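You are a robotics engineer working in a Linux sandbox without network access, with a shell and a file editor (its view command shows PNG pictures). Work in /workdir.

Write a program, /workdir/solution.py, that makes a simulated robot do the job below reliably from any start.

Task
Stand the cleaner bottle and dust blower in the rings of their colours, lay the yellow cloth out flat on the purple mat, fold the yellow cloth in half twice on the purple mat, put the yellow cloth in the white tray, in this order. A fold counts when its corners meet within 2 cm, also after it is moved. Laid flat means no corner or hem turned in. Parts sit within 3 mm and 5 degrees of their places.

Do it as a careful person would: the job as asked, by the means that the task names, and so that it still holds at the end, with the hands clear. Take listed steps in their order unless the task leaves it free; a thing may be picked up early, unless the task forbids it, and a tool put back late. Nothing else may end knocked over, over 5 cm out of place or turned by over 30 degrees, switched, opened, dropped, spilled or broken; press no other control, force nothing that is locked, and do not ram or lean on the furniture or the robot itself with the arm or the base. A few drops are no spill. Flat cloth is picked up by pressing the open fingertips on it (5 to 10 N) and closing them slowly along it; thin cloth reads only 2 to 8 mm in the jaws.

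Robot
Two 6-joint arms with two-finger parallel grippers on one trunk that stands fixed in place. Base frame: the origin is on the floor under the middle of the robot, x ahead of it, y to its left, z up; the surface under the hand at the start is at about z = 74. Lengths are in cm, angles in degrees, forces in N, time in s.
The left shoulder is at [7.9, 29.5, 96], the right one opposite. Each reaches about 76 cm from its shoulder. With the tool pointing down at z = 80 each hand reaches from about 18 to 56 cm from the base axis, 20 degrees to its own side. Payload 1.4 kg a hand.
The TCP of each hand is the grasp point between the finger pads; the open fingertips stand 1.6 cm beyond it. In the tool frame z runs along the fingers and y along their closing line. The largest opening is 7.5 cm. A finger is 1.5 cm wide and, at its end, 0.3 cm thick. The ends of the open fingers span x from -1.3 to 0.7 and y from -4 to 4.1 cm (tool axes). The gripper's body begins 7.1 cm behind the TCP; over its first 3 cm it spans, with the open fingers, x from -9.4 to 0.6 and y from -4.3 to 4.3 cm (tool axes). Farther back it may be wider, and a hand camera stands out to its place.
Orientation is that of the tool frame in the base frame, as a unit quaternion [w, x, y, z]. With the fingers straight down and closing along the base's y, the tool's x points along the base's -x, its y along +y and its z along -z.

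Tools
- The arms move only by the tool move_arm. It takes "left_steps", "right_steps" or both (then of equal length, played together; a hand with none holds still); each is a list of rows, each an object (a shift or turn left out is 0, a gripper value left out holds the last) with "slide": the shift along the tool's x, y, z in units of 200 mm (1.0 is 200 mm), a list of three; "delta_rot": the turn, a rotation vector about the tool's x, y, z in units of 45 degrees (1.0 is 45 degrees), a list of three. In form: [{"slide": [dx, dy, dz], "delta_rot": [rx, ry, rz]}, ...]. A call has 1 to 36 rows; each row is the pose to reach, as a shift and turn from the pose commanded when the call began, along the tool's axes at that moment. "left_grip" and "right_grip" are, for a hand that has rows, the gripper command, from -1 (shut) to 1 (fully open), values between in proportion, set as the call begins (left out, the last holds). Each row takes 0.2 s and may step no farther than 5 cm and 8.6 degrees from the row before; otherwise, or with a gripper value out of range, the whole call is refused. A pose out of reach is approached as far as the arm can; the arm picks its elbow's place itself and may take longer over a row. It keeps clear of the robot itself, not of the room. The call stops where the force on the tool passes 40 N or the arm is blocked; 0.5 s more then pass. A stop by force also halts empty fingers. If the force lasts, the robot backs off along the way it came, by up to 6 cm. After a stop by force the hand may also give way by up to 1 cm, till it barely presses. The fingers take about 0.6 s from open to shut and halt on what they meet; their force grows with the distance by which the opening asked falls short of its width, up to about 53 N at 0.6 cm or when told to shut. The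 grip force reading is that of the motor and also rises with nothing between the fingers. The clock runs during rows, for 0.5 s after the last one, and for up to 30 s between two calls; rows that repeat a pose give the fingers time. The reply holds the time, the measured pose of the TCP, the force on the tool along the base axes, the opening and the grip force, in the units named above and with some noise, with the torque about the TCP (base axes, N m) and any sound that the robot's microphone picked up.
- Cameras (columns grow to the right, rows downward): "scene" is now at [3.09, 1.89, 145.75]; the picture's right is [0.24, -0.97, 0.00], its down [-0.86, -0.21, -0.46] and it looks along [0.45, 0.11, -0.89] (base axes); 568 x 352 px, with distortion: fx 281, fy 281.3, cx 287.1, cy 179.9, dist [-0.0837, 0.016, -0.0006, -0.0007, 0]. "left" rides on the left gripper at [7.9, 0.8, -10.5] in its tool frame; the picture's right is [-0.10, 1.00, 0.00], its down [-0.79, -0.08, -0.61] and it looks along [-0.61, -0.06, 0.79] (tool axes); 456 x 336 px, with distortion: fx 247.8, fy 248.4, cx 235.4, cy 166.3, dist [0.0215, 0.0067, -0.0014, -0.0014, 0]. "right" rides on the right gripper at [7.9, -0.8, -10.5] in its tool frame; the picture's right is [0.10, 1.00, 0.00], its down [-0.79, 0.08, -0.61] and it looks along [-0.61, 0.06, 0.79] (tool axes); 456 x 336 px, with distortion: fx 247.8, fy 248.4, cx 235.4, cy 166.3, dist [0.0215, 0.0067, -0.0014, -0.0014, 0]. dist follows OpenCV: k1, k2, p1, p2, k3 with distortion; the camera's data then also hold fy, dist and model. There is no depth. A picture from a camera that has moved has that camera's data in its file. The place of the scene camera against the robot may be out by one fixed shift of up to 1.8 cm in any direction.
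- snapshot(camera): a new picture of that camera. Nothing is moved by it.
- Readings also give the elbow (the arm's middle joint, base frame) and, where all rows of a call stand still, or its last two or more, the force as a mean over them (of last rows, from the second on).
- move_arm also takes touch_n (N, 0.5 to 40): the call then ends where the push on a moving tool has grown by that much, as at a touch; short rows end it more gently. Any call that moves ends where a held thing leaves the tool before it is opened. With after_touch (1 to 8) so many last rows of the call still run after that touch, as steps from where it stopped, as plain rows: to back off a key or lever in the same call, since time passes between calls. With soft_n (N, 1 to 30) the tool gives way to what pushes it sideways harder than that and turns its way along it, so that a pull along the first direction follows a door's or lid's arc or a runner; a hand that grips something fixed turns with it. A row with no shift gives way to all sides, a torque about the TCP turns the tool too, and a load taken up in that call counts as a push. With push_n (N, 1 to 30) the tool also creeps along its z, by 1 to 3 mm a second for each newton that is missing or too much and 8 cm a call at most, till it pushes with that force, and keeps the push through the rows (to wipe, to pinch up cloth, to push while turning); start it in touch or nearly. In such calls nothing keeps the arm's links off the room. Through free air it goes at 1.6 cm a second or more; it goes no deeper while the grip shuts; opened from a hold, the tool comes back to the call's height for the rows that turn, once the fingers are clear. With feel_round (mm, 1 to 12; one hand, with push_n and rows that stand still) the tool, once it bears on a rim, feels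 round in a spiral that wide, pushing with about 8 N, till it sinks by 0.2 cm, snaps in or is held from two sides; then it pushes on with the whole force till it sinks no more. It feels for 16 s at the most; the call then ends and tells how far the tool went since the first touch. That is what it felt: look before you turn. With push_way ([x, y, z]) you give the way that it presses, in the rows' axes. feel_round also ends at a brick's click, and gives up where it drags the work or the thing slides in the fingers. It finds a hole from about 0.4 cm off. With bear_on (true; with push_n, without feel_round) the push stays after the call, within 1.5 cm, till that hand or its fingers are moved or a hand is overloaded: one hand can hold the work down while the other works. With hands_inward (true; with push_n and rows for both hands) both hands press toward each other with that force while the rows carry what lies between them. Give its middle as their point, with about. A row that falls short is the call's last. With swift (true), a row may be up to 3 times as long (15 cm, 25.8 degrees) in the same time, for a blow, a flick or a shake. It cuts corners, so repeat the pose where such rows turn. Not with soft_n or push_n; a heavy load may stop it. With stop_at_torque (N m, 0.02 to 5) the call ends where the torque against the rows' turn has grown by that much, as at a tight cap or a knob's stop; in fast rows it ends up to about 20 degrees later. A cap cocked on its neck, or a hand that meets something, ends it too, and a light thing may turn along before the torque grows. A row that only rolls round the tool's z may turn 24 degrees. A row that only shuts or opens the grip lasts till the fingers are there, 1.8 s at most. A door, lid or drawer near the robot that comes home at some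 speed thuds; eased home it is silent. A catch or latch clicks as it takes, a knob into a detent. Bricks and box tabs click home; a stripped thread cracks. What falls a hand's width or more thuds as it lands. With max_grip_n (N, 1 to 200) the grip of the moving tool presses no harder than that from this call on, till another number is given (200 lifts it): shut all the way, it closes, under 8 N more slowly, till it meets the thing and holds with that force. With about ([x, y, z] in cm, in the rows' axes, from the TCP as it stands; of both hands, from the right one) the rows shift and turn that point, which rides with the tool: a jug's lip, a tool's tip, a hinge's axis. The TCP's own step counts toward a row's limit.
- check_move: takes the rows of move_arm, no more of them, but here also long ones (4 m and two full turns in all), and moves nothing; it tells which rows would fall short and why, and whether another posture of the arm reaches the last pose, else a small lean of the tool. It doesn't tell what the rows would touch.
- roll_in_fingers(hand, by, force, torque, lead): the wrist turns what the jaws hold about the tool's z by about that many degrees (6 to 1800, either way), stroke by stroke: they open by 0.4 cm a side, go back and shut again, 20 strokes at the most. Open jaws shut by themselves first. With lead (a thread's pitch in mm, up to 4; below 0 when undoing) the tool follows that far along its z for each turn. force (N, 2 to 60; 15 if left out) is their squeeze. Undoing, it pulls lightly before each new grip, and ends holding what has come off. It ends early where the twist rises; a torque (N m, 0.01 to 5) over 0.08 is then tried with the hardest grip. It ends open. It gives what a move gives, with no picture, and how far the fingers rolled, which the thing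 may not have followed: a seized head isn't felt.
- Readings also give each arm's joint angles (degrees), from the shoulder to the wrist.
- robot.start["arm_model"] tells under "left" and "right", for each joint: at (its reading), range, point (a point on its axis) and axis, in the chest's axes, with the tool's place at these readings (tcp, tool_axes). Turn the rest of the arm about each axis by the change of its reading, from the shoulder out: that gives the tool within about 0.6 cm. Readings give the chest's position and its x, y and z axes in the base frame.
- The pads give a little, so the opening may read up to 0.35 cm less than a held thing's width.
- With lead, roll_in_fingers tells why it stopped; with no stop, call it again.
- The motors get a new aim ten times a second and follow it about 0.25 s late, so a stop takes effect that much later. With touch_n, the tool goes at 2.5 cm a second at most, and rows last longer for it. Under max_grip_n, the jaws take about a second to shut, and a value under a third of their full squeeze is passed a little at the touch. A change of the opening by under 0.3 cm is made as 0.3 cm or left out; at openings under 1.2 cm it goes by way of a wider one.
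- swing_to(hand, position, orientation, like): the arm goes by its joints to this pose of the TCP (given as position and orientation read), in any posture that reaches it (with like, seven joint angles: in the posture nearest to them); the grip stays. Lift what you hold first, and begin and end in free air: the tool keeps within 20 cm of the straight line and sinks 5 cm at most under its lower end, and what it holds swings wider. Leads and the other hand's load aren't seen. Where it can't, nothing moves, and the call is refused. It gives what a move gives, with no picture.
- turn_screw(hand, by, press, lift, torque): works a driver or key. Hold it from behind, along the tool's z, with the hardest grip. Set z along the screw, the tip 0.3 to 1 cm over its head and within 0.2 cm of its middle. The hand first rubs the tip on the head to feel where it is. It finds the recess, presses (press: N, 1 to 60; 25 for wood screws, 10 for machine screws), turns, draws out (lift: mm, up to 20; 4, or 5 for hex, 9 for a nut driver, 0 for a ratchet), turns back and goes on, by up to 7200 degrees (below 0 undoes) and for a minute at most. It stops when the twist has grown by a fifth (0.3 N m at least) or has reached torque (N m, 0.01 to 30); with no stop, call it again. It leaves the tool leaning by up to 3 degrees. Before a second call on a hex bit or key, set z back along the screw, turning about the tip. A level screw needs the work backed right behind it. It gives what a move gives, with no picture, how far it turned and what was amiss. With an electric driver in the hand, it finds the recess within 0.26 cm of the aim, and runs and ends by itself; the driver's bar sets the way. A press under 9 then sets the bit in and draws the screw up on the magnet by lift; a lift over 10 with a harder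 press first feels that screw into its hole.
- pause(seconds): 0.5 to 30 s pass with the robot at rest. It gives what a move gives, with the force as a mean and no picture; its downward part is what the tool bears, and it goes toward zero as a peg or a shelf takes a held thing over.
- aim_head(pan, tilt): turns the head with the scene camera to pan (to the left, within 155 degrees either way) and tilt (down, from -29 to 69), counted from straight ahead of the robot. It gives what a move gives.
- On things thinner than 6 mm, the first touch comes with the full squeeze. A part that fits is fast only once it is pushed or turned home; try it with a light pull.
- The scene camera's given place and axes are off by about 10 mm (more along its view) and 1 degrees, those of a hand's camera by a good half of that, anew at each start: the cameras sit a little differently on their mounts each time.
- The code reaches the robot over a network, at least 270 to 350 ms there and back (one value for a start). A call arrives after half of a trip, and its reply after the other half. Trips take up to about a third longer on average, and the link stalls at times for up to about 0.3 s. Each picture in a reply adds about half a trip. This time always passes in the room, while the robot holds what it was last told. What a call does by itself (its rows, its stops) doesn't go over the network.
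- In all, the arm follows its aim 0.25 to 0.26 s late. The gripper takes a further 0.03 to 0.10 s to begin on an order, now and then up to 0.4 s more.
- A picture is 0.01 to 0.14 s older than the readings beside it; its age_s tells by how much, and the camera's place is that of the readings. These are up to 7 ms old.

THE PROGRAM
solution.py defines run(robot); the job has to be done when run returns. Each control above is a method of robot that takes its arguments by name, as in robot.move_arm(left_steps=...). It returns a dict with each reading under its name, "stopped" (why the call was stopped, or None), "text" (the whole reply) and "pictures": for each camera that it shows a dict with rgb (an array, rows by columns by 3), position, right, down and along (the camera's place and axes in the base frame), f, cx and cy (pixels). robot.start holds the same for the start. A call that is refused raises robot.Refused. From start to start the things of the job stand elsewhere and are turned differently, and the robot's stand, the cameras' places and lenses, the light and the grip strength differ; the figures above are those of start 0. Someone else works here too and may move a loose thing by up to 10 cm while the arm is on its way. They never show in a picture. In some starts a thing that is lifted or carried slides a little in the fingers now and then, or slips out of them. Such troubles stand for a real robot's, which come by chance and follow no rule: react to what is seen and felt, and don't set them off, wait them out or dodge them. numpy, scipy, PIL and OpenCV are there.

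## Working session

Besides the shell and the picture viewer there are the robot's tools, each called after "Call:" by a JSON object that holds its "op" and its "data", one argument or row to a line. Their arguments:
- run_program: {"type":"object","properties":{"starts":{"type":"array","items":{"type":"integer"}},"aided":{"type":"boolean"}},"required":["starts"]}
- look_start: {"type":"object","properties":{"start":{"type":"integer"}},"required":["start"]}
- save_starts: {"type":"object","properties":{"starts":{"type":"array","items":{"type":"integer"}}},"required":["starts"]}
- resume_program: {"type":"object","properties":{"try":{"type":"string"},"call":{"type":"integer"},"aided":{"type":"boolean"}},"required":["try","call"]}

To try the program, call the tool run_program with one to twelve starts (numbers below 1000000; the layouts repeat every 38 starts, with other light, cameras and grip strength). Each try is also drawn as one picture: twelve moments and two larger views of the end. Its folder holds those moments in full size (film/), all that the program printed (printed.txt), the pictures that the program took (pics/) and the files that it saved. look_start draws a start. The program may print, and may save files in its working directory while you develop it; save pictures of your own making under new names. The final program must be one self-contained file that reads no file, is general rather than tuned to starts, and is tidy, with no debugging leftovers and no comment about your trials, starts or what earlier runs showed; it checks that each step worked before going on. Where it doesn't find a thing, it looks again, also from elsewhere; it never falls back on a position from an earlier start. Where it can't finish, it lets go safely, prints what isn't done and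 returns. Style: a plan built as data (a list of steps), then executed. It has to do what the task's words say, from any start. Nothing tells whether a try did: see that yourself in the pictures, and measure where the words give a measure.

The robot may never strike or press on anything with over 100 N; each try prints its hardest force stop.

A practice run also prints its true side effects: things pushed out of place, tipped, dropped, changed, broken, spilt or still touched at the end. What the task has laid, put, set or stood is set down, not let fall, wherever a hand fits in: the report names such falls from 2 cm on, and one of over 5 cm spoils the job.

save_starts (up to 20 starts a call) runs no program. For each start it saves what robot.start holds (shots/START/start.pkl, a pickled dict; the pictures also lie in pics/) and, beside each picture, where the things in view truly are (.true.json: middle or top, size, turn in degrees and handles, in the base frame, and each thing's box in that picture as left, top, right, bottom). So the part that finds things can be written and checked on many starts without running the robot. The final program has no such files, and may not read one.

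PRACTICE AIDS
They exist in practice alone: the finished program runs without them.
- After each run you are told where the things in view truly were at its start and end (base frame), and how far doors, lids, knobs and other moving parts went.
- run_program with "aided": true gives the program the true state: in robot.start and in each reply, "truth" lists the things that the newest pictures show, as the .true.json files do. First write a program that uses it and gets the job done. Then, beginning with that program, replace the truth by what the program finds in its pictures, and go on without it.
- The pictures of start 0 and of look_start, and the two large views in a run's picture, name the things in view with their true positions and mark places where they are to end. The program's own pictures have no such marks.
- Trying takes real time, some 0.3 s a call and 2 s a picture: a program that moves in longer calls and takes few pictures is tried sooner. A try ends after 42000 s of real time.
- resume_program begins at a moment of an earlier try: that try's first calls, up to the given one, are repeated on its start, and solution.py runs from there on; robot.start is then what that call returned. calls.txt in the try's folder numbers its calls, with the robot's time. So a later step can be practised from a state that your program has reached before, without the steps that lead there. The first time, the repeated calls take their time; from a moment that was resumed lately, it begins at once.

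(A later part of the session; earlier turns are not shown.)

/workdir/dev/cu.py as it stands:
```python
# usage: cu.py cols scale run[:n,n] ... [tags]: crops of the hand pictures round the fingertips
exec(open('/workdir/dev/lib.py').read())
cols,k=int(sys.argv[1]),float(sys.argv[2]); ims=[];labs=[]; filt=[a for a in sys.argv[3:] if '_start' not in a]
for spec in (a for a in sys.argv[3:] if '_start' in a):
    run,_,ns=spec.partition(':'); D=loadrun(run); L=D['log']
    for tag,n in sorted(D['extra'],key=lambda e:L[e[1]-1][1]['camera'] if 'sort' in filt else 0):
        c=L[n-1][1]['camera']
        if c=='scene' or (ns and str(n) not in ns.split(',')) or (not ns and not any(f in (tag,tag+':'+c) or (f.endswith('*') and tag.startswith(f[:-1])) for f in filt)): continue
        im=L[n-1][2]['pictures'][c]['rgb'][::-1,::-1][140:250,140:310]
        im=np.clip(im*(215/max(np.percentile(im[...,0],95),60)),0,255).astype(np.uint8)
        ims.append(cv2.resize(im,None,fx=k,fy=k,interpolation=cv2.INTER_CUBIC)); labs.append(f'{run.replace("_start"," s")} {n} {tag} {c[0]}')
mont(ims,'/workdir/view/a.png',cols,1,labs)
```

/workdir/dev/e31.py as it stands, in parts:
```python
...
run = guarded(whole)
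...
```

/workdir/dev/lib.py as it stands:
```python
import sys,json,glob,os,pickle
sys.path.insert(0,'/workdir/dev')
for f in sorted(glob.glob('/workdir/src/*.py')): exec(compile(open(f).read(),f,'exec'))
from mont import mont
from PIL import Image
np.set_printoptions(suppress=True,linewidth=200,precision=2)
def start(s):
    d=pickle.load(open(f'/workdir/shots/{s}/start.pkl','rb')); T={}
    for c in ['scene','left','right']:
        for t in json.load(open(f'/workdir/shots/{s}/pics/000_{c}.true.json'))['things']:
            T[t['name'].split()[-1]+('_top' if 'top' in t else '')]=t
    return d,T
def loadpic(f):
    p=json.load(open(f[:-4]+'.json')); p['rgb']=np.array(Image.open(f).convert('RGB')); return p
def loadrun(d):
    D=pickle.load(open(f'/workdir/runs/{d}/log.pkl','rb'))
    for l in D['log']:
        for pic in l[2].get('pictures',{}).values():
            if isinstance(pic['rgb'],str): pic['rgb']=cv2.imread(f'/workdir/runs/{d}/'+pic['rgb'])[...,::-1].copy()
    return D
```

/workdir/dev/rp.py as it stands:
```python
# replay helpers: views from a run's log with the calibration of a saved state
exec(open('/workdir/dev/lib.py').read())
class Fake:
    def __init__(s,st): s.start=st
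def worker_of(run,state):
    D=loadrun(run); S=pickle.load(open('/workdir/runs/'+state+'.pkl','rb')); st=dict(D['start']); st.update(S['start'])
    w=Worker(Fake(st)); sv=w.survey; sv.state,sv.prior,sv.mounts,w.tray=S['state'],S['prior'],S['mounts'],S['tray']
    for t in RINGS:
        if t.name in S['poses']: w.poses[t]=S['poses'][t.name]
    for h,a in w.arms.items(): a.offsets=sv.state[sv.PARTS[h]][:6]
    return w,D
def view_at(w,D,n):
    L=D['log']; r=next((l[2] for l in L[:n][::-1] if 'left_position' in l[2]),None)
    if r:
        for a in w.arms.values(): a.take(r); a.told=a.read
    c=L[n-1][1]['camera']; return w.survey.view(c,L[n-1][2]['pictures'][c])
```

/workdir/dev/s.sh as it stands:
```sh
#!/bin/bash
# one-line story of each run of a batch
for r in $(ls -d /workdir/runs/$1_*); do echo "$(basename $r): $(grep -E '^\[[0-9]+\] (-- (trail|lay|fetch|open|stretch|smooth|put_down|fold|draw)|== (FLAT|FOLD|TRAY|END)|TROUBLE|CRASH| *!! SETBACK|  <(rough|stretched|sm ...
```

Call:
{"op": "run_program", "data": {
  "starts": [1,2,3,5,8,12,21,25,27,28,31,34],
  "aided": true
}}

```text
start 1: the program ran to its end; ended at 946 s after 446 calls; force stops 0; side effects: none; picture: runs/141_start1/film.png
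truly, at the start (base frame, cm): blue screen cleaner bottle middle [46.8, 6.0, 81.2], turned 112.0 degrees; red dust blower middle [38.6, 17.0, 80.4], turned -73.0 degrees; yellow cloth middle [43.0, -30.8, 75.8], its own corners [[37.9, -27.2, 74.1], [36.4, -37.6, 74.4], [53.3, -30.5, 74.1], [43.7, -23.0, 74.1]], 26% lying open; purple mat top [49.6, -1.4, 74.0], turned -90.0 degrees; white tray top [31.8, 36.9, 74.4], turned -90.0 degrees; white tray middle [35.6, 36.9, 75.8], turned -90.0 degrees; red-taped hard disk middle [32.6, 64.8, 79.6], turned -90.0 degrees; disk holder middle [32.6, 64.8, 75.6], turned -90.0 degrees; hard disk middle [32.6, 78.2, 80.4], turned -90.0 degrees; blue hold-down bar middle [32.6, 84.8, 86.1], turned -90.0 degrees; disk dock middle [32.6, 84.8, 80.7], turned -90.0 degrees
truly, at the end (base frame, cm): blue screen cleaner bottle middle [48.1, 42.1, 81.6], turned 147.0 degrees; red dust blower middle [47.9, 31.8, 80.8], turned -49.0 degrees; yellow cloth middle [33.4, 37.4, 74.8], its own corners [[25.3, 29.2, 75.8], [25.2, 29.3, 75.7], [24.7, 28.6, 74.5], [24.6, 30.3, 74.5]], 25% lying open; purple mat top [49.6, -1.4, 74.0], turned -90.0 degrees; white tray top [31.8, 36.9, 74.4], turned -90.0 degrees; white tray middle [35.6, 36.9, 75.8], turned -90.0 degrees; red-taped hard disk middle [32.6, 64.8, 79.6], turned -90.0 degrees; disk holder middle [32.6, 64.8, 75.6], turned -90.0 degrees; hard disk middle [32.6, 78.2, 80.4], turned -90.0 degrees

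start 2: the program ran to its end; ended at 785 s after 358 calls; force stops 0; side effects: none; picture: runs/141_start2/film.png
truly, at the start (base frame, cm): blue screen cleaner bottle middle [45.7, 18.4, 81.2], turned -124.0 degrees; red dust blower middle [41.2, 10.5, 80.4], turned -105.0 degrees; yellow cloth middle [36.3, -31.6, 75.8], its own corners [[31.9, -27.4, 74.1], [27.0, -36.3, 75.2], [46.6, -33.2, 74.1], [37.3, -23.3, 74.1]], 25% lying open; purple mat top [49.6, 8.6, 74.0], turned -90.0 degrees; white tray top [31.8, 46.9, 74.4], turned -90.0 degrees; white tray middle [35.6, 46.9, 75.8], turned -90.0 degrees; red-taped hard disk middle [32.6, 74.8, 79.6], turned -90.0 degrees; disk holder middle [32.6, 74.8, 75.6], turned -90.0 degrees
truly, at the end (base frame, cm): blue screen cleaner bottle middle [48.0, 51.8, 81.6], turned -20.0 degrees; red dust blower middle [48.0, 42.0, 80.8], turned -61.0 degrees; yellow cloth middle [41.1, 6.3, 74.4], its own corners [[49.6, -11.8, 74.1], [22.5, -9.0, 74.1], [26.4, 25.9, 74.6], [61.2, 20.7, 74.1]], 88% lying open; purple mat top [49.6, 8.6, 74.0], turned -90.0 degrees; white tray top [31.8, 46.9, 74.4], turned -90.0 degrees; white tray middle [35.6, 46.9, 75.8], turned -90.0 degrees; disk holder middle [32.6, 74.8, 75.6], turned -90.0 degrees
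Stopped: the yellow cloth does not lie flat. Not done: lay the yellow cloth flat on the mat; fold the yellow cloth in half; fold the yellow cloth in half again; put the yellow cloth in the tray.

start 3: the program ran to its end; ended at 841 s after 385 calls; force stops 0; side effects: none; picture: runs/141_start3/film.png
truly, at the start (base frame, cm): blue screen cleaner bottle middle [47.9, 4.4, 81.2], turned 11.0 degrees; red dust blower middle [39.9, 13.2, 80.4], turned -119.0 degrees; yellow cloth middle [41.8, -27.1, 75.7], its own corners [[37.3, -22.7, 74.1], [34.2, -32.4, 74.1], [46.9, -29.4, 74.5], [43.5, -18.8, 74.1]], 26% lying open; purple mat top [49.6, 3.6, 74.0], turned -90.0 degrees; white tray top [31.8, 41.9, 74.4], turned -90.0 degrees; white tray middle [35.6, 41.9, 75.8], turned -90.0 degrees
truly, at the end (base frame, cm): blue screen cleaner bottle middle [48.0, 46.8, 81.6], turned 49.0 degrees; red dust blower middle [47.9, 37.1, 80.8], turned -69.0 degrees; yellow cloth middle [49.5, 3.1, 75.0], its own corners [[57.6, -6.7, 74.1], [48.5, -9.4, 74.1], [48.0, -8.6, 74.1], [59.6, 1.3, 74.1]], 31% lying open; purple mat top [49.6, 3.6, 74.0], turned -90.0 degrees; white tray top [31.8, 41.9, 74.4], turned -90.0 degrees; white tray middle [35.6, 41.9, 75.8], turned -90.0 degrees; red-taped hard disk middle [32.6, 69.8, 79.6], turned -90.0 degrees; disk holder middle [32.6, 69.8, 75.6], turned -90.0 degrees
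Stopped: the yellow cloth does not lie folded twice on the mat. Not done: fold the yellow cloth in half again; put the yellow cloth in the tray.

start 5: the program ran to its end; ended at 666 s after 335 calls; force stops 0; side effects: none; picture: runs/141_start5/film.png
truly, at the start (base frame, cm): blue screen cleaner bottle middle [48.3, 19.9, 81.2], turned -175.0 degrees; red dust blower middle [52.3, 8.8, 80.4], turned -170.0 degrees; yellow cloth middle [49.4, -29.5, 75.9], its own corners [[48.5, -23.5, 74.1], [39.0, -29.7, 74.3], [54.5, -33.4, 74.1], [53.4, -23.1, 75.4]], 24% lying open; purple mat top [59.6, 3.6, 74.0], turned -90.0 degrees; white tray top [41.8, 41.9, 74.4], turned -90.0 degrees; white tray middle [45.6, 41.9, 75.8], turned -90.0 degrees; red-taped hard disk middle [42.6, 69.8, 79.6], turned -90.0 degrees; disk holder middle [42.6, 69.8, 75.6], turned -90.0 degrees; hard disk middle [42.6, 83.2, 80.4], turned -90.0 degrees
truly, at the end (base frame, cm): blue screen cleaner bottle middle [58.1, 46.9, 81.6], turned -136.0 degrees; red dust blower middle [57.9, 36.8, 80.8], turned -137.0 degrees; yellow cloth middle [45.8, 5.1, 74.2], its own corners [[26.5, 10.1, 74.4], [54.0, -12.4, 74.1], [55.0, -12.4, 75.9], [27.2, 9.6, 74.5]], 52% lying open; purple mat top [59.6, 3.6, 74.0], turned -90.0 degrees; white tray top [41.8, 41.9, 74.4], turned -90.0 degrees; white tray middle [45.6, 41.9, 75.8], turned -90.0 degrees; red-taped hard disk middle [42.6, 69.8, 79.6], turned -90.0 degrees; disk holder middle [42.6, 69.8, 75.6], turned -90.0 degrees
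Stopped: the yellow cloth does not lie folded on the mat. Not done: fold the yellow cloth in half; fold the yellow cloth in half again; put the yellow cloth in the tray.

start 8: the program ran to its end; ended at 1252 s after 607 calls; force stops 0; side effects: none; picture: runs/141_start8/film.png
truly, at the start (base frame, cm): blue screen cleaner bottle middle [37.3, 6.0, 81.2], turned -162.0 degrees; red dust blower middle [41.3, 19.5, 80.4], turned -7.0 degrees; yellow cloth middle [39.0, -26.7, 75.8], its own corners [[33.2, -24.3, 74.1], [33.0, -34.9, 74.1], [47.1, -24.6, 74.1], [37.1, -18.3, 74.4]], 30% lying open; purple mat top [54.6, 8.6, 74.0], turned -90.0 degrees; white tray top [36.8, 46.9, 74.4], turned -90.0 degrees; white tray middle [40.6, 46.9, 75.8], turned -90.0 degrees
truly, at the end (base frame, cm): blue screen cleaner bottle middle [53.0, 51.7, 81.6], turned -100.0 degrees; red dust blower middle [52.9, 41.9, 80.8], turned 22.0 degrees; yellow cloth middle [38.2, 45.2, 74.9], its own corners [[30.4, 36.7, 74.7], [30.7, 36.1, 74.8], [29.5, 36.2, 74.8], [31.5, 37.9, 76.7]], 27% lying open; purple mat top [54.6, 8.6, 74.0], turned -90.0 degrees; white tray top [36.8, 46.9, 74.4], turned -90.0 degrees; white tray middle [40.6, 46.9, 75.8], turned -90.0 degrees; red-taped hard disk middle [37.6, 74.8, 79.6], turned -90.0 degrees; disk holder middle [37.6, 74.8, 75.6], turned -90.0 degrees

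start 12: the program ran to its end; ended at 1015 s after 498 calls; force stops 0; side effects: none; picture: runs/141_start12/film.png
truly, at the start (base frame, cm): blue screen cleaner bottle middle [56.1, 5.6, 81.2], turned -9.0 degrees; red dust blower middle [31.3, 10.8, 80.4], turned -28.0 degrees; yellow cloth middle [50.2, -32.2, 75.8], its own corners [[45.2, -29.0, 74.1], [43.9, -39.7, 74.2], [57.2, -31.7, 74.1], [50.3, -22.8, 74.2]], 27% lying open; purple mat top [54.6, 3.6, 74.0], turned -90.0 degrees; white tray top [36.8, 41.9, 74.4], turned -90.0 degrees; white tray middle [40.6, 41.9, 75.8], turned -90.0 degrees
truly, at the end (base frame, cm): blue screen cleaner bottle middle [53.1, 47.0, 81.6], turned 38.0 degrees; red dust blower middle [53.1, 37.1, 80.8], turned 38.0 degrees; yellow cloth middle [45.7, 8.4, 74.6], its own corners [[47.3, -8.9, 74.1], [32.1, 15.7, 75.0], [30.4, 13.4, 75.1], [49.6, -9.3, 74.4]], 46% lying open; purple mat top [54.6, 3.6, 74.0], turned -90.0 degrees; white tray top [36.8, 41.9, 74.4], turned -90.0 degrees; white tray middle [40.6, 41.9, 75.8], turned -90.0 degrees; red-taped hard disk middle [37.6, 69.8, 79.6], turned -90.0 degrees; disk holder middle [37.6, 69.8, 75.6], turned -90.0 degrees
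Stopped: the fingers came up empty. Not done: fold the yellow cloth in half again; put the yellow cloth in the tray.

start 21: the program ran to its end; ended at 863 s after 436 calls; force stops 0; side effects: none; picture: runs/141_start21/film.png
truly, at the start (base frame, cm): blue screen cleaner bottle middle [41.0, 13.5, 81.2], turned -9.0 degrees; red dust blower middle [52.7, 16.5, 80.4], turned 133.0 degrees; yellow cloth middle [47.1, -31.4, 75.6], its own corners [[43.0, -27.0, 74.1], [39.8, -37.8, 74.1], [54.7, -30.5, 74.1], [50.8, -23.4, 74.2]], 24% lying open; purple mat top [59.6, 3.6, 74.0], turned -90.0 degrees; white tray top [41.8, 41.9, 74.4], turned -90.0 degrees; white tray middle [45.6, 41.9, 75.8], turned -90.0 degrees
truly, at the end (base frame, cm): blue screen cleaner bottle middle [58.0, 46.8, 81.6], turned 29.0 degrees; red dust blower middle [58.1, 37.0, 80.8], turned 157.0 degrees; yellow cloth middle [42.1, 39.3, 74.8], its own corners [[33.4, 32.2, 74.6], [35.3, 31.6, 75.2], [33.4, 30.4, 75.9], [32.4, 33.4, 75.3]], 27% lying open; purple mat top [59.6, 3.6, 74.0], turned -90.0 degrees; white tray top [41.8, 41.9, 74.4], turned -90.0 degrees; white tray middle [45.6, 41.9, 75.8], turned -90.0 degrees; red-taped hard disk middle [42.6, 69.8, 79.6], turned -90.0 degrees; disk holder middle [42.6, 69.8, 75.6], turned -90.0 degrees

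start 25: the program ran to its end; ended at 1234 s after 566 calls; force stops 0; side effects: none; picture: runs/141_start25/film.png
truly, at the start (base frame, cm): blue screen cleaner bottle middle [54.1, 12.4, 81.2], turned -143.0 degrees; red dust blower middle [45.7, 4.3, 80.4], turned 113.0 degrees; yellow cloth middle [46.8, -34.9, 75.9], its own corners [[41.6, -32.8, 74.1], [39.1, -41.9, 74.4], [54.7, -33.7, 74.3], [44.8, -27.9, 74.1]], 26% lying open; white tray top [31.8, 41.9, 74.4], turned -90.0 degrees; white tray middle [35.6, 41.9, 75.8], turned -90.0 degrees
truly, at the end (base frame, cm): blue screen cleaner bottle middle [48.1, 47.0, 81.6], turned -101.0 degrees; red dust blower middle [48.0, 37.0, 80.8], turned 170.0 degrees; yellow cloth middle [32.9, 42.0, 74.9], its own corners [[25.0, 34.3, 74.5], [26.8, 35.5, 75.0], [24.0, 33.6, 75.1], [24.9, 33.3, 74.6]], 26% lying open; purple mat top [49.6, 3.6, 74.0], turned -90.0 degrees; white tray top [31.8, 41.9, 74.4], turned -90.0 degrees; white tray middle [35.6, 41.9, 75.8], turned -90.0 degrees; red-taped hard disk middle [32.6, 69.8, 79.6], turned -90.0 degrees; disk holder middle [32.6, 69.8, 75.6], turned -90.0 degrees

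start 27: the program ran to its end; ended at 1470 s after 580 calls; force stops 0; side effects: none; picture: runs/141_start27/film.png
truly, at the start (base frame, cm): blue screen cleaner bottle middle [44.3, -2.3, 81.2], turned 140.0 degrees; red dust blower middle [59.8, -0.9, 80.4], turned 164.0 degrees; yellow cloth middle [48.4, -41.1, 75.7], its own corners [[43.8, -37.1, 74.1], [41.4, -48.6, 74.2], [58.0, -40.8, 74.1], [48.2, -34.5, 74.1]], 27% lying open; purple mat top [54.6, -6.4, 74.0], turned -90.0 degrees; white tray top [36.8, 31.9, 74.4], turned -90.0 degrees; red-taped hard disk middle [37.6, 59.8, 79.6], turned -90.0 degrees; white tray middle [40.6, 31.9, 75.8], turned -90.0 degrees; disk holder middle [37.6, 59.8, 75.6], turned -90.0 degrees; hard disk middle [37.6, 73.2, 80.4], turned -90.0 degrees; blue hold-down bar middle [37.6, 79.8, 86.1], turned -90.0 degrees; disk dock middle [37.6, 79.8, 80.7], turned -90.0 degrees
truly, at the end (base frame, cm): blue screen cleaner bottle middle [53.1, 37.3, 81.6], turned -171.0 degrees; red dust blower middle [52.9, 27.3, 80.8], turned -141.0 degrees; yellow cloth middle [42.6, -1.6, 74.2], its own corners [[25.1, -19.7, 74.5], [25.6, 15.4, 74.4], [55.0, 14.9, 74.1], [59.8, -19.2, 74.9]], 96% lying open; purple mat top [54.6, -6.4, 74.0], turned -90.0 degrees; white tray top [36.7, 32.7, 74.4], turned -91.0 degrees; red-taped hard disk middle [37.6, 59.8, 79.6], turned -90.0 degrees; white tray middle [40.6, 32.7, 75.8], turned -91.0 degrees; disk holder middle [37.6, 59.8, 75.6], turned -90.0 degrees
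Stopped: the yellow cloth does not lie flat. Not done: lay the yellow cloth flat on the mat; fold the yellow cloth in half; fold the yellow cloth in half again; put the yellow cloth in the tray.

start 28: the program ran to its end; ended at 929 s after 391 calls; force stops 0; side effects: none; picture: runs/141_start28/film.png
truly, at the start (base frame, cm): blue screen cleaner bottle middle [35.1, 5.8, 81.2], turned 109.0 degrees; red dust blower middle [46.9, 4.6, 80.4], turned 139.0 degrees; yellow cloth middle [46.6, -24.6, 76.0], its own corners [[41.3, -21.8, 74.1], [41.4, -32.5, 74.1], [52.6, -24.6, 74.2], [43.0, -16.3, 76.6]], 26% lying open; purple mat top [54.6, 8.6, 74.0], turned -90.0 degrees; white tray top [41.2, 28.9, 74.4], turned -94.0 degrees; white tray middle [45.0, 28.7, 75.8], turned -94.0 degrees; red-taped hard disk middle [37.6, 74.8, 79.6], turned -90.0 degrees; disk holder middle [37.6, 74.8, 75.6], turned -90.0 degrees
truly, at the end (base frame, cm): blue screen cleaner bottle middle [59.8, 35.1, 81.6], turned 145.0 degrees; red dust blower middle [57.8, 25.2, 80.8], turned -174.0 degrees; yellow cloth middle [47.0, 3.8, 74.4], its own corners [[41.3, -13.9, 75.0], [39.1, 18.2, 74.1], [56.5, 15.6, 79.4], [62.5, -12.5, 74.6]], 61% lying open; purple mat top [54.6, 8.6, 74.0], turned -90.0 degrees; white tray top [42.8, 33.2, 74.4], turned -101.0 degrees; white tray middle [46.6, 32.5, 75.8], turned -101.0 degrees; disk holder middle [37.6, 74.8, 75.6], turned -90.0 degrees
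Stopped: the yellow cloth does not lie flat. Not done: lay the yellow cloth flat on the mat; fold the yellow cloth in half; fold the yellow cloth in half again; put the yellow cloth in the tray.

start 31: the program ran to its end; ended at 1064 s after 488 calls; force stops 0; side effects: none; picture: runs/141_start31/film.png
truly, at the start (base frame, cm): blue screen cleaner bottle middle [29.3, 14.3, 81.2], turned 52.0 degrees; red dust blower middle [46.0, -9.2, 80.4], turned -175.0 degrees; yellow cloth middle [39.2, -39.1, 75.9], its own corners [[34.5, -34.9, 74.1], [31.8, -45.1, 74.1], [45.7, -38.0, 74.1], [38.4, -31.4, 74.6]], 24% lying open; purple mat top [49.6, -1.4, 74.0], turned -90.0 degrees; white tray top [31.8, 36.9, 74.4], turned -90.0 degrees; white tray middle [35.6, 36.9, 75.8], turned -90.0 degrees
truly, at the end (base frame, cm): blue screen cleaner bottle middle [47.9, 41.9, 81.6], turned 134.0 degrees; red dust blower middle [48.2, 31.8, 80.8], turned -98.0 degrees; yellow cloth middle [33.5, 35.6, 74.8], its own corners [[24.7, 28.1, 74.5], [26.5, 28.5, 75.1], [24.9, 26.9, 75.4], [25.1, 28.2, 76.0]], 26% lying open; purple mat top [49.6, -1.4, 74.0], turned -90.0 degrees; white tray top [31.8, 36.9, 74.4], turned -90.0 degrees; white tray middle [35.6, 36.9, 75.8], turned -90.0 degrees; red-taped hard disk middle [32.6, 64.8, 79.6], turned -90.0 degrees; disk holder middle [32.6, 64.8, 75.6], turned -90.0 degrees

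start 34: the program ran to its end; ended at 741 s after 356 calls; force stops 0; side effects: none; picture: runs/141_start34/film.png
truly, at the start (base frame, cm): blue screen cleaner bottle middle [40.5, 5.3, 81.2], turned 10.0 degrees; red dust blower middle [51.0, -4.6, 80.4], turned -152.0 degrees; yellow cloth middle [43.6, -36.0, 75.8], its own corners [[37.7, -33.3, 74.1], [38.3, -43.9, 74.2], [51.7, -34.0, 74.1], [43.3, -26.7, 74.1]], 27% lying open; purple mat top [54.6, -1.4, 74.0], turned -90.0 degrees; white tray top [36.8, 36.9, 74.4], turned -90.0 degrees; white tray middle [40.6, 36.9, 75.8], turned -90.0 degrees; red-taped hard disk middle [37.6, 64.8, 79.6], turned -90.0 degrees; disk holder middle [37.6, 64.8, 75.6], turned -90.0 degrees; hard disk middle [37.6, 78.2, 80.4], turned -90.0 degrees; blue hold-down bar middle [37.6, 84.8, 86.1], turned -90.0 degrees
truly, at the end (base frame, cm): blue screen cleaner bottle middle [52.8, 41.9, 81.6], turned 59.0 degrees; red dust blower middle [53.0, 31.9, 80.8], turned -82.0 degrees; yellow cloth middle [37.3, 37.6, 74.9], its own corners [[28.2, 28.1, 74.9], [31.3, 28.0, 74.5], [31.0, 29.4, 74.5], [27.7, 29.7, 75.0]], 28% lying open; purple mat top [54.6, -1.4, 74.0], turned -90.0 degrees; white tray top [36.8, 36.9, 74.4], turned -90.0 degrees; white tray middle [40.6, 36.9, 75.8], turned -90.0 degrees; red-taped hard disk middle [37.6, 64.8, 79.6], turned -90.0 degrees; disk holder middle [37.6, 64.8, 75.6], turned -90.0 degrees
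```

```bash
cd /workdir; bash dev/s.sh 141; for r in runs/141_*; do echo "== $r"; grep -E ">> (strip|PACKET|TRAY|stroke)|layers|misses" $r/dbg.txt | sed 's/^\[[0-9]*\] *//' | uniq | cut -c1-120; done
```

```text
141_start1: OPEN T T R =0.52@148 R =0.69@163 T R =0.53@182 R =0.79@197 Z-[8.00F] s30 =0.78@242 s21 =0.84@260 s23 =1.00@280 == FLAT fold_once fold_twice draw_into_tray == TRAY True max 1.88 (0.1 -0.4 1.8) (0.1 -0.2 1.7) (-0.8 -0.2 0.5) (0.6 0.9 0.5) == END 
141_start12: OPEN T T R =0.94@143 Z-[8.00F] s30 =0.96@188 s23 NOT REACHED s21 =0.97@205 s30 =0.95@224 s01 =0.96@242 lay (1.00, 8.00) s21 =0.81@279 s23 =0.97@298 s23 =0.99@320 == FLAT fold_once fold_twice !!the fingers came up empty pinch_spine<g<fold_twice<g put_down == END 
141_start2: OPEN T T R =0.72@143 R =0.77@158 Z-[8.00F] s30 =0.95@203 s21 =0.98@221 lay (1.00, 8.00) s21 =0.81@260 s01 =0.86@284 s01 =0.86@306 s21 =0.86@326 s30 =0.88@346 smooth 2 =0.88@357 == END 
141_start21: OPEN T T T R =0.70@184 R =0.82@199 Z-[8.00F] s30 =0.98@245 == FLAT fold_once fold_twice draw_into_tray == TRAY True max 2.94 (1.0 1.0 1.9) (-1.6 -0.4 1.6) (0.6 -1.2 1.2) (0.1 0.6 0.6) == END 
141_start25: OPEN T T R =0.67@149 R =0.63@164 T R =0.35@183 T R =0.42@202 R =0.83@217 Z[8.00F] s21 =0.52@259 OPEN T T R =0.70@308 Z-[8.00F] s30 =0.95@352 s21 =0.98@372 == FLAT fold_once fold_twice draw_into_tray == TRAY True max 3.39 (-1.2 0.6 1.1) (2.0 -0.6 1.0) (-0.8 -0.2 0.6) (-0.0 0.2 0.5) == END 
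141_start27: OPEN T T R =0.36@143 T R =0.29@161 R =0.36@176 R =0.45@191 T R =0.22@209 OPEN T !!did not come along carry<g<T<g put_down OPEN T T R =0.24@269 T R =0.38@288 R =0.35@303 T T R =0.33@337 T R =0.38@356 OPEN T T T T T R =0.79@457 Z[8.00F] s21 =0.78@501 s23 =0.78@521 s30 =0.90@539 s23 =0.92@561 s30 =0.96@579 == END 
141_start28: OPEN T T R =0.76@139 Z-[8.00F] s30 =0.75@185 s23 NOT REACHED s30 NOT REACHED s21 NOT REACHED smooth 0 =0.75@196 Z[8.00F] s21 NOT REACHED =0.59@218 OPEN T T R =0.94@259 T R =0.43@278 R =0.70@293 R =0.64@308 Z-[8.00F] s30 NOT REACHED =0.60@335 Z[8.00F] s21 NOT REACHED =0.64@357 s21 NOT REACHED s30 NOT REACHED Z-[8.00F] s30 NOT REACHED =0.61@379 s30 NOT REACHED s21 NOT REACHED smooth 3 =0.61@390 == END 
141_start3: OPEN T T R =0.32@135 T R =0.23@153 T R =0.39@172 R =0.80@187 Z-[8.00F] s30 =0.87@233 s23 =0.97@255 s21 =1.00@275 == FLAT fold_once fold_twice !!does not lie folded twice on the mat lying<lying<lying<fold_twice put_down == END 
141_start31: OPEN T T R =0.32@138 T R =0.28@157 T T R =0.51@192 T R =0.51@211 R =0.76@226 Z-[8.00F] s30 =0.80@270 s21 =0.89@289 s01 =0.98@310 == FLAT fold_once fold_twice draw_into_tray == TRAY True max 2.37 (0.2 0.3 2.0) (-1.1 -0.3 1.5) (1.2 -0.6 1.1) (-0.3 0.6 0.5) == END 
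141_start34: OPEN T T R =0.62@140 Z-[8.00F] s30 =0.99@185 == FLAT fold_once fold_twice draw_into_tray == TRAY True max 4.01 (-0.2 2.1 1.0) (-1.4 0.8 0.8) (0.3 -1.9 0.5) (1.3 -0.9 0.5) == END 
141_start5: OPEN T T R =0.63@203 Z-[8.00F] s30 =0.99@247 s21 =1.00@266 == FLAT fold_once !!does not lie folded on the mat lying<lying<lying<fold_once put_down == END 
141_start8: OPEN T T R =0.68@210 T R =0.49@229 T R =0.42@248 T !!did not come along carry<g<T<g put_down OPEN T T R =0.93@296 Z[8.00F] s21 =0.83@340 s30 =0.97@359 smooth 0 =0.99@370 s21 =0.99@389 s01 =0.99@414 s30 =0.99@436 == FLAT fold_once fold_twice draw_into_tray == TRAY True max 3.24 (1.5 -0.1 2.7) (-0.5 -0.5 0.8) (-1.0 0.6 0.8) (-0.1 0.1 0.7) == END 
== runs/141_start1
>> strip L [-0.46 -0.23] R [-1.49 -0.53] lens T 35.6 B 35.3 z [0.4 0.4 0.2 0.5]
misses L 1.32 R 2.03
>> strip L [ 0.31 -0.76] R [-0.19 -0.76] lens T 35.3 B 35.3 z [0.5 0.4 0.8 0.5]
misses L 0.35 R 0.25
>> strip L [ 0.35 -0.98] R [ 0.43 -0.92] lens T 35.1 B 35.2 z [0.5 0.4 0.8 0.7]
misses L 0.20 R -0.20
>> strip L [ 0.35 -0.98] R [ 0.43 -0.92] lens T 35.1 B 35.2 z [0.5 0.4 0.8 0.7]
layers right gap 0.29
layers left gap 0.18
>> PACKET max 5.63 (-0.0 0.0 0.1) (4.2 -0.1 0.1) (3.9 -0.7 0.9) (5.3 -1.7 1.1)
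>> TRAY max 1.88 (-0.0 0.0 0.5) (1.7 -0.1 0.5) (1.0 -0.6 1.7) (1.1 -0.8 1.8)
>> stroke by [-0.43  0.62]
>> stroked max 1.84 (-0.0 0.0 0.5) (1.7 -0.1 0.5) (1.0 -0.6 1.7) (1.1 -0.7 1.8)
== runs/141_start12
>> strip L [-6.59 -1.38] R [-0.56 -1.71] lens T 35.6 B 34.7 z [0.1 1.1 0.2 0.1]
misses L 6.37 R 0.94
>> strip L [-4.23 -1.14] R [-0.3  -1.33] lens T 35.3 B 34.9 z [0.1 0.6 0.4 0.1]
misses L 1.93 R 1.59
>> strip L [-3.44 -0.83] R [ 0.49 -1.12] lens T 35.3 B 34.8 z [0.1 0.8 0.4 0.1]
misses L 1.23 R 1.27
>> strip L [-3.03 -1.31] R [ 2.64 -1.62] lens T 35.4 B 34.6 z [0.4 0.8 0.3 0.1]
misses L 0.80 R -1.40
>> strip L [-2.5  -1.07] R [ 1.74 -1.38] lens T 35.2 B 34.7 z [0.9 0.7 0.2 0.1]
misses L 0.20 R -0.55
>> strip L [-2.5  -1.07] R [ 1.74 -1.38] lens T 35.2 B 34.7 z [0.9 0.7 0.2 0.1]
layers right gap 0.36
== runs/141_start2
== runs/141_start21
>> strip L [-2.31  1.56] R [-1.6   0.45] lens T 35.2 B 34.1 z [0.6 0.1 0.9 0.3]
misses L 1.32 R 1.30
>> strip L [-1.44  0.87] R [0.08 0.21] lens T 34.8 B 34.1 z [0.9 0.1 1.3 0.4]
misses L 1.14 R 0.79
>> strip L [-0.69  0.32] R [ 1.47 -0.3 ] lens T 34.8 B 34.1 z [0.8 0.1 1.  0.5]
misses L -0.15 R -0.90
>> strip L [-0.68  0.47] R [ 0.56 -0.18] lens T 34.7 B 34.1 z [0.9 0.1 1.1 0.5]
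misses L -0.05 R -0.10
>> strip L [-0.68  0.47] R [ 0.56 -0.18] lens T 34.7 B 34.1 z [0.9 0.1 1.1 0.5]
layers right gap 0.3
layers left gap 0.26
>> PACKET max 2.91 (-0.0 0.0 0.2) (0.8 -2.2 0.5) (2.4 0.3 0.7) (0.8 0.3 1.7)
>> TRAY max 2.94 (-0.0 0.0 0.6) (0.7 -1.8 1.2) (2.0 0.2 1.6) (-0.9 -0.2 1.9)
>> stroke by [ 1.58 -0.19]
>> stroked max 3.41 (-0.0 0.0 0.6) (0.6 -1.9 1.2) (1.8 0.0 1.9) (-1.2 1.0 1.3)
== runs/141_start25
>> strip L [-1.38 -0.38] R [1.03 1.26] lens T 34.1 B 35.7 z [0.7 0.2 0.3 0.1]
misses L 1.37 R 0.70
>> strip L [-0.32 -0.4 ] R [0.95 1.2 ] lens T 34.0 B 35.6 z [0.6 0.2 0.2 0.1]
misses L 0.60 R 0.10
>> strip L [-0.23 -0.34] R [1.01 1.28] lens T 34.0 B 35.6 z [0.6 0.2 0.2 0.1]
misses L 0.70 R 1.04
>> strip L [-0.26 -0.76] R [1.73 0.46] lens T 34.4 B 35.6 z [0.7 0.3 0.3 0.1]
misses L 0.50 R -0.90
>> strip L [-0.03 -0.56] R [1.79 0.39] lens T 34.7 B 35.6 z [0.6 0.3 0.3 0.1]
misses L 0.15 R -0.20
>> strip L [-0.03 -0.56] R [1.79 0.39] lens T 34.7 B 35.6 z [0.6 0.3 0.3 0.1]
layers right gap 0.3
layers left gap 0.19
>> PACKET max 2.82 (-0.0 0.0 0.1) (0.9 0.2 0.2) (1.2 1.1 0.6) (-0.2 -1.3 0.6)
>> TRAY max 3.39 (-0.0 0.0 0.5) (0.9 0.1 0.6) (0.7 1.0 1.1) (-1.2 -1.8 1.0)
>> stroke by [1.55 2.12]
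>> stroked max 3.39 (-0.0 0.0 0.5) (1.0 0.1 0.6) (0.7 1.0 1.1) (-1.2 -1.8 1.0)
== runs/141_start27
== runs/141_start28
== runs/141_start3
>> strip L [-1.3  -0.33] R [-1.2   0.02] lens T 35.3 B 35.6 z [1.1 0.1 0.1 0.2]
misses L 1.45 R 1.71
>> strip L [-0.3  -1.18] R [ 0.88 -0.56] lens T 34.9 B 35.5 z [1.3 0.1 0.1 0.1]
misses L 0.00 R -0.15
>> strip L [-0.3  -1.18] R [ 0.88 -0.56] lens T 34.9 B 35.5 z [1.3 0.1 0.1 0.1]
layers right gap 0.78
layers left gap 0.61
>> PACKET max 15.42 (-0.0 0.0 0.1) (3.8 -14.8 0.1) (6.8 -7.1 0.1) (0.9 0.4 0.1)
== runs/141_start31
>> strip L [-2.04  1.79] R [-1.25  0.62] lens T 35.2 B 34.0 z [1.6 0.1 0.8 0.1]
misses L 0.81 R 2.01
>> strip L [-2.03  0.58] R [1.2  0.02] lens T 34.6 B 33.9 z [2.  0.1 0.9 0.3]
misses L 0.65 R -0.05
>> strip L [-1.6   0.71] R [1.2  0.02] lens T 34.7 B 33.9 z [2.1 0.1 0.9 0.3]
misses L 0.40 R -0.10
>> strip L [-1.6   0.71] R [1.2  0.02] lens T 34.7 B 33.9 z [2.1 0.1 0.9 0.3]
layers right gap 0.34
layers left gap 0.59
>> PACKET max 2.88 (-0.0 0.0 0.1) (0.8 -1.7 0.7) (2.8 0.3 0.9) (1.3 -0.1 1.5)
>> TRAY max 2.37 (-0.0 0.0 0.5) (-0.5 -1.8 1.1) (1.2 -0.2 1.5) (-0.2 -0.5 2.0)
>> stroke by [0.37 0.  ]
>> stroked max 2.28 (-0.0 0.0 0.5) (-0.4 -1.8 1.1) (1.2 -0.2 1.4) (-0.1 -0.4 2.0)
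== runs/141_start34
>> strip L [-1.41  1.16] R [-0.83  0.34] lens T 35.3 B 34.5 z [0.7 1.1 0.6 0.4]
misses L 0.73 R 1.07
>> strip L [-1.51  1.19] R [0.22 0.2 ] lens T 35.4 B 34.3 z [0.7 1.  0.6 0.4]
misses L 0.00 R 0.40
>> strip L [-1.51  1.19] R [0.79 0.32] lens T 35.1 B 34.1 z [0.6 0.9 0.5 0.5]
misses L 0.70 R -0.35
>> strip L [-1.37  1.46] R [0.5 0.2] lens T 35.3 B 34.0 z [0.2 0.7 0.6 0.5]
misses L 0.20 R 0.00
>> strip L [-1.37  1.46] R [0.5 0.2] lens T 35.3 B 34.0 z [0.2 0.7 0.6 0.5]
layers right gap 0.22
layers left gap 0.18
>> PACKET max 4.98 (-0.0 0.0 0.1) (0.1 -0.6 0.1) (1.9 4.1 0.3) (0.2 4.4 0.5)
>> TRAY max 4.01 (-0.0 0.0 0.5) (1.4 -0.2 0.5) (1.2 2.9 0.8) (-0.5 3.3 1.0)
>> stroke by [ 1.17 -2.61]
>> stroked max 4.01 (-0.0 0.0 0.5) (1.4 -0.3 0.5) (1.3 2.8 0.9) (-0.3 3.3 1.0)
== runs/141_start5
>> strip L [-0.73 -0.21] R [-0.92  0.02] lens T 35.4 B 35.7 z [0.3 0.2 1.2 0.1]
misses L 1.87 R 1.71
>> strip L [ 0.63 -0.78] R [ 1.85 -0.69] lens T 35.5 B 35.6 z [0.4 0.5 1.6 0.1]
misses L -0.45 R -1.30
>> strip L [ 0.06 -0.86] R [ 0.63 -0.77] lens T 35.5 B 35.5 z [0.5 0.4 1.9 0.1]
misses L 0.25 R -0.05
>> strip L [ 0.06 -0.86] R [ 0.63 -0.77] lens T 35.5 B 35.5 z [0.5 0.4 1.9 0.1]
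== runs/141_start8
>> strip L [-1.01 -0.19] R [-0.37  1.38] lens T 34.0 B 35.6 z [0.3 0.1 1.8 0.2]
misses L 1.76 R 2.07
>> strip L [-0.29 -0.9 ] R [1.85 0.91] lens T 34.0 B 35.7 z [0.5 0.1 1.9 0.2]
misses L 0.50 R 0.10
>> strip L [-0.21 -0.84] R [1.91 0.84] lens T 34.1 B 35.7 z [0.5 0.1 1.9 0.2]
misses L 0.45 R 0.10
>> strip L [ 0.16 -0.65] R [1.92 0.99] lens T 34.1 B 35.7 z [0.4 0.1 1.9 0.2]
misses L 0.15 R 0.05
>> strip L [ 0.16 -0.65] R [1.92 0.99] lens T 34.1 B 35.7 z [0.4 0.1 1.9 0.2]
layers right gap 0.61
layers left gap 0.23
>> PACKET max 3.21 (-0.0 0.0 0.2) (1.0 -0.2 0.2) (1.2 1.4 0.2) (-0.4 -0.6 2.2)
>> TRAY max 3.24 (-0.0 0.0 0.7) (0.7 -0.3 0.8) (0.5 0.9 0.8) (-1.2 -1.1 2.7)
>> stroke by [1.49 1.26]
>> stroked max 3.24 (-0.0 0.0 0.7) (0.6 -0.3 0.8) (0.5 0.9 0.8) (-1.2 -1.1 2.7)
```

```bash
cd /workdir && python dev/cu.py 4 2 141_start1 141_start3 141_start8 141_start12 141_start21 141_start25 141_start31 141_start34 layers; for r in 1 3 8 12 21 25 31 34; do echo "== $r"; sed -n '/-- fold_twice/,/PACKET/p' runs/141_start$r/dbg.txt | grep -E "middle|pressed|notch|hem miss|>> (pinched|carried)|STOP" | sed 's/^\[[0-9]*\] *//' | cut -c1-110; done
```

```text
== 1
middle right along -0.27 in 0.24 true along -0.11
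pressed right off [0.08 0.  ] h 0.22
notch yellow 0.00 depth [-0.59 -0.54]
hem miss 0.50 
pressed right off [-0.07  0.17] h 0.34
notch yellow 0.21 depth [-0.1   0.18]
>> pinched right L [ 0.14 -1.38] R [ 0.64 -1.39] lens T 31.5 B 31.5 z [0.3 0.5 0.9 0.7]
middle left along -0.34 in 0.25 true along 0.20
pressed left off [0.15 0.  ] h -0.01
STOPPED stopped in row 1 (left hand): the held thing left the tool; the commanded pose is now the measured one
>> pinched left L [ 0.07 -1.44] R [ 0.73 -1.33] lens T 31.7 B 31.8 z [0.3 0.4 0.7 0.7]
>> carried max 8.22 (-0.0 0.0 8.8) (3.1 -0.5 5.1) (4.0 -1.7 5.6) (5.9 -3.8 4.5)
>> carried max 5.61 (-0.0 0.0 0.1) (4.2 -0.1 0.1) (3.8 -0.7 1.0) (5.3 -1.7 1.0)
== 3
middle right along 0.15 in 0.18 true along 0.06
pressed right off [0.22 0.09] h 0.06
notch yellow 0.00 depth [-1.22 -1.04]
hem miss 0.50 
pressed right off [-0.01 -0.01] h 0.17
notch yellow 0.00 depth [-0.44 -0.26]
>> pinched right L [-0.5  -1.25] R [0.71 0.1 ] lens T 30.8 B 32.1 z [1.4 0.1 0.3 0.1]
middle left along -0.30 in -0.20 true along 0.02
pressed left off [ 0.15 -0.07] h -0.04
>> pinched left L [-0.43 -1.18] R [0.71 0.09] lens T 31.1 B 32.3 z [1.3 0.1 0.3 0.1]
>> carried max 17.58 (-0.0 0.0 6.8) (-1.7 -16.2 0.1) (2.1 -7.6 0.1) (1.8 -1.1 6.8)
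>> carried max 15.42 (-0.0 0.0 0.1) (3.7 -14.7 0.1) (6.7 -7.0 0.1) (0.9 0.5 0.1)
== 8
middle right along 0.18 in 0.26 true along 0.08
pressed right off [-0.15 -0.09] h 0.21
notch yellow 0.04 depth [-0.21 -0.15]
>> pinched right L [ 0.09 -0.72] R [1.75 1.5 ] lens T 30.4 B 32.6 z [0.4 0.1 2.  0.1]
middle left along -0.53 in 1.15 true along -0.41
pressed left off [ 0.05 -0.1 ] h 0.76
STOPPED stopped in row 2 (left hand): the held thing left the tool; the commanded pose is now the measured one
>> pinched left L [ 0.09 -0.72] R [1.69 1.71] lens T 30.2 B 32.6 z [0.4 0.1 2.  0.1]
>> carried max 6.18 (-0.0 0.0 5.6) (3.9 -0.5 5.6) (4.1 0.2 5.4) (5.6 -2.2 6.8)
>> carried max 3.13 (-0.0 0.0 0.2) (1.0 -0.2 0.2) (1.1 1.3 0.2) (-0.4 -0.6 2.2)
== 12
middle right along 0.55 in 0.23 true along -0.25
pressed right off [-0.06  0.01] h 0.45
hem miss 0.27 PUSH
pressed right off [-0.02 -0.04] h 0.56
hem miss 0.27 
pressed right off [-0.07  0.01] h 0.40
notch yellow 0.10 depth [-0.04 -0.07]
STOPPED stopped in row 2 (right hand): the held thing left the tool; the commanded pose is now the measured on
>> pinched right L [-2.78 -1.07] R [ 1.53 -1.55] lens T 32.1 B 31.3 z [1.2 1.  0.3 0.1]
middle left along 1.27 in -1.96 true along 1.17
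pressed left off [-2.32 -2.31] h -0.13
pressed left off [-0.31 -0.04] h -0.26
== 21
middle right along 0.59 in 0.06 true along -0.32
pressed right off [-0.17 -0.01] h 0.52
hem miss 0.17 PUSH
pressed right off [-0.02  0.06] h 0.70
hem miss 0.17 
pressed right off [0.   0.23] h 0.46
notch yellow 0.12 depth [-0.14 -0.03]
>> pinched right L [-1.59 -0.63] R [0.46 0.69] lens T 29.5 B 30.8 z [0.5 0.1 1.3 0.4]
middle left along -0.20 in -0.29 true along 0.94
pressed left off [-0.11  0.14] h -0.20
>> pinched left L [-1.58 -0.34] R [0.53 0.61] lens T 29.9 B 30.8 z [0.5 0.1 1.3 0.4]
>> carried max 3.08 (-0.0 0.0 6.8) (1.8 -1.8 6.1) (2.3 -0.6 4.8) (3.0 -0.4 6.8)
>> carried max 2.91 (-0.0 0.0 0.2) (0.9 -2.1 0.5) (2.4 0.4 0.7) (0.9 0.4 1.7)
== 25
middle right along 0.22 in -0.36 true along 0.20
pressed right off [ 0.03 -0.01] h 0.22
hem miss 0.44 
pressed right off [0.08 0.07] h 0.22
notch yellow 0.21 depth [-0.37 -0.08]
>> pinched right L [ 0.05 -0.36] R [1.85 0.17] lens T 31.5 B 31.9 z [0.5 0.3 0.3 0.1]
middle left along -0.23 in -0.31 true along -0.03
pressed left off [ 0.06 -0.19] h 0.11
STOPPED stopped in row 2 (left hand): the held thing left the tool; the commanded pose is now the measured one
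>> pinched left L [ 0.05 -0.36] R [1.79 0.24] lens T 31.5 B 32.1 z [0.5 0.3 0.3 0.1]
>> carried max 2.77 (-0.0 0.0 6.4) (0.3 0.4 5.7) (1.1 0.2 5.4) (0.7 -2.1 6.8)
>> carried max 2.82 (-0.0 0.0 0.1) (0.9 0.2 0.2) (1.2 1.1 0.6) (-0.1 -1.4 0.6)
== 31
middle right along 0.17 in 0.22 true along -0.51
pressed right off [ 0.02 -0.07] h 0.27
hem miss 0.46 
pressed right off [-0.01  0.12] h 0.27
hem miss 0.27 PUSH
pressed right off [-0.01 -0.07] h 0.45
hem miss 0.27 
pressed right off [0.02 0.09] h 0.27
notch yellow 0.26 depth [0.02 0.14]
>> pinched right L [-2.08 -0.71] R [0.61 1.25] lens T 28.8 B 30.6 z [2.1 0.1 0.9 0.3]
middle left along -0.16 in -1.36 true along 0.18
pressed left off [ 0.14 -0.11] h -0.29
>> pinched left L [-1.77 -0.33] R [0.51 1.34] lens T 29.0 B 30.5 z [2.2 0.1 0.9 0.2]
>> carried max 5.24 (-0.0 0.0 6.9) (3.5 -2.5 6.4) (4.1 -1.3 4.6) (4.8 -2.1 6.2)
>> carried max 2.91 (-0.0 0.0 0.1) (0.7 -1.6 0.7) (2.8 0.3 1.0) (1.3 -0.1 1.6)
== 34
middle right along 0.60 in -0.01 true along -0.38
pressed right off [-0.09  0.08] h 0.36
notch yellow 0.45 depth [-0.01  0.23]
>> pinched right L [-1.54  1.15] R [0.29 0.7 ] lens T 31.7 B 31.2 z [0.2 0.6 0.6 0.4]
middle left along 0.02 in 0.03 true along 0.25
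pressed left off [0.12 0.13] h 0.38
STOPPED stopped in row 1 (left hand): the held thing left the tool; the commanded pose is now the measured one
>> pinched left L [-1.36  1.33] R [0.34 0.78] lens T 31.8 B 31.2 z [0.4 0.6 0.6 0.4]
>> carried max 4.99 (-0.0 0.0 6.3) (-0.1 -1.3 6.8) (1.2 1.4 5.4) (4.5 0.8 7.2)
>> carried max 4.98 (-0.0 0.0 0.1) (0.1 -0.6 0.1) (1.9 4.1 0.3) (0.2 4.4 0.5)
```

View /workdir/view/a.png

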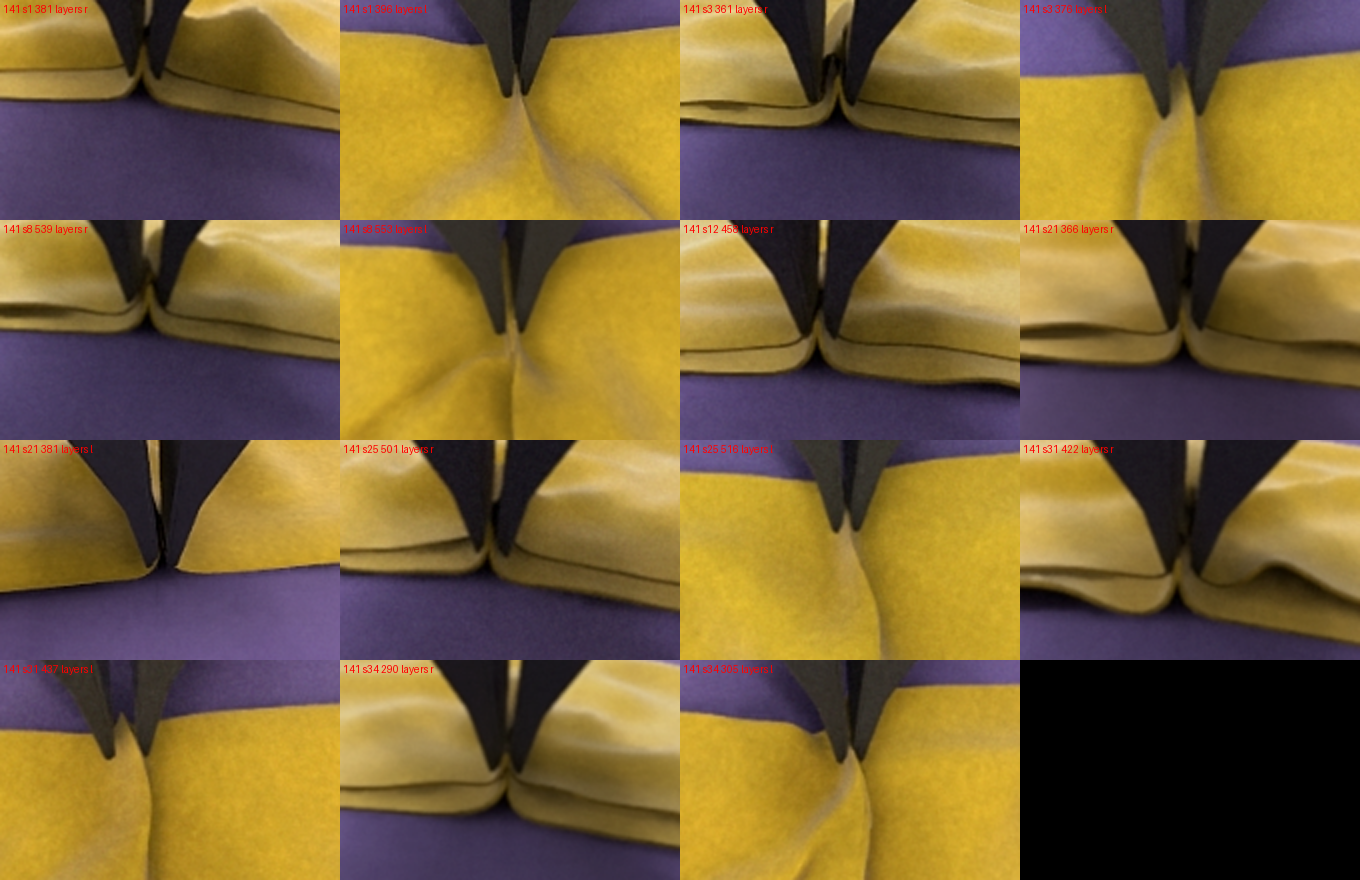

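```bash
cd /workdir && python - <<'E'
import pickle,subprocess
specs=[]
for s in (1,8,12,21,25,31,34,5):
    T=pickle.load(open(f'runs/141_start{s}/log.pkl','rb'))['extra']
    g=lambda t:[n for k,n in T if k==t]
    ns=g('flat')[-1:]+g('carried')[:1]+g('folded')[:1]+g('folded')[-1:]+(g('carried')[2:3] or g('carried')[1:2])+(g('folded_twice')[:1] or g('hem_misses')[-1:])
    specs.append(f'141_start{s}:'+','.join(map(str,ns)))
print(specs)
subprocess.run(['python','dev/tv.py','x.85','c6','mark']+specs[:4]); subprocess.run(['cp','view/a.png','view/b.png'])
subprocess.run(['python','dev/tv.py','x.85','c6','mark']+specs[4:])
E
```

```text
['141_start1:281,304,311,347,398,405', '141_start8:437,460,467,521,555,562', '141_start12:321,344,351,423,346,420', '141_start21:246,269,276,331,383,390', '141_start25:373,396,403,474,518,525', '141_start31:311,334,341,378,439,446', '141_start34:186,209,216,272,307,314', '141_start5:267,290,297,335,292,333']
```

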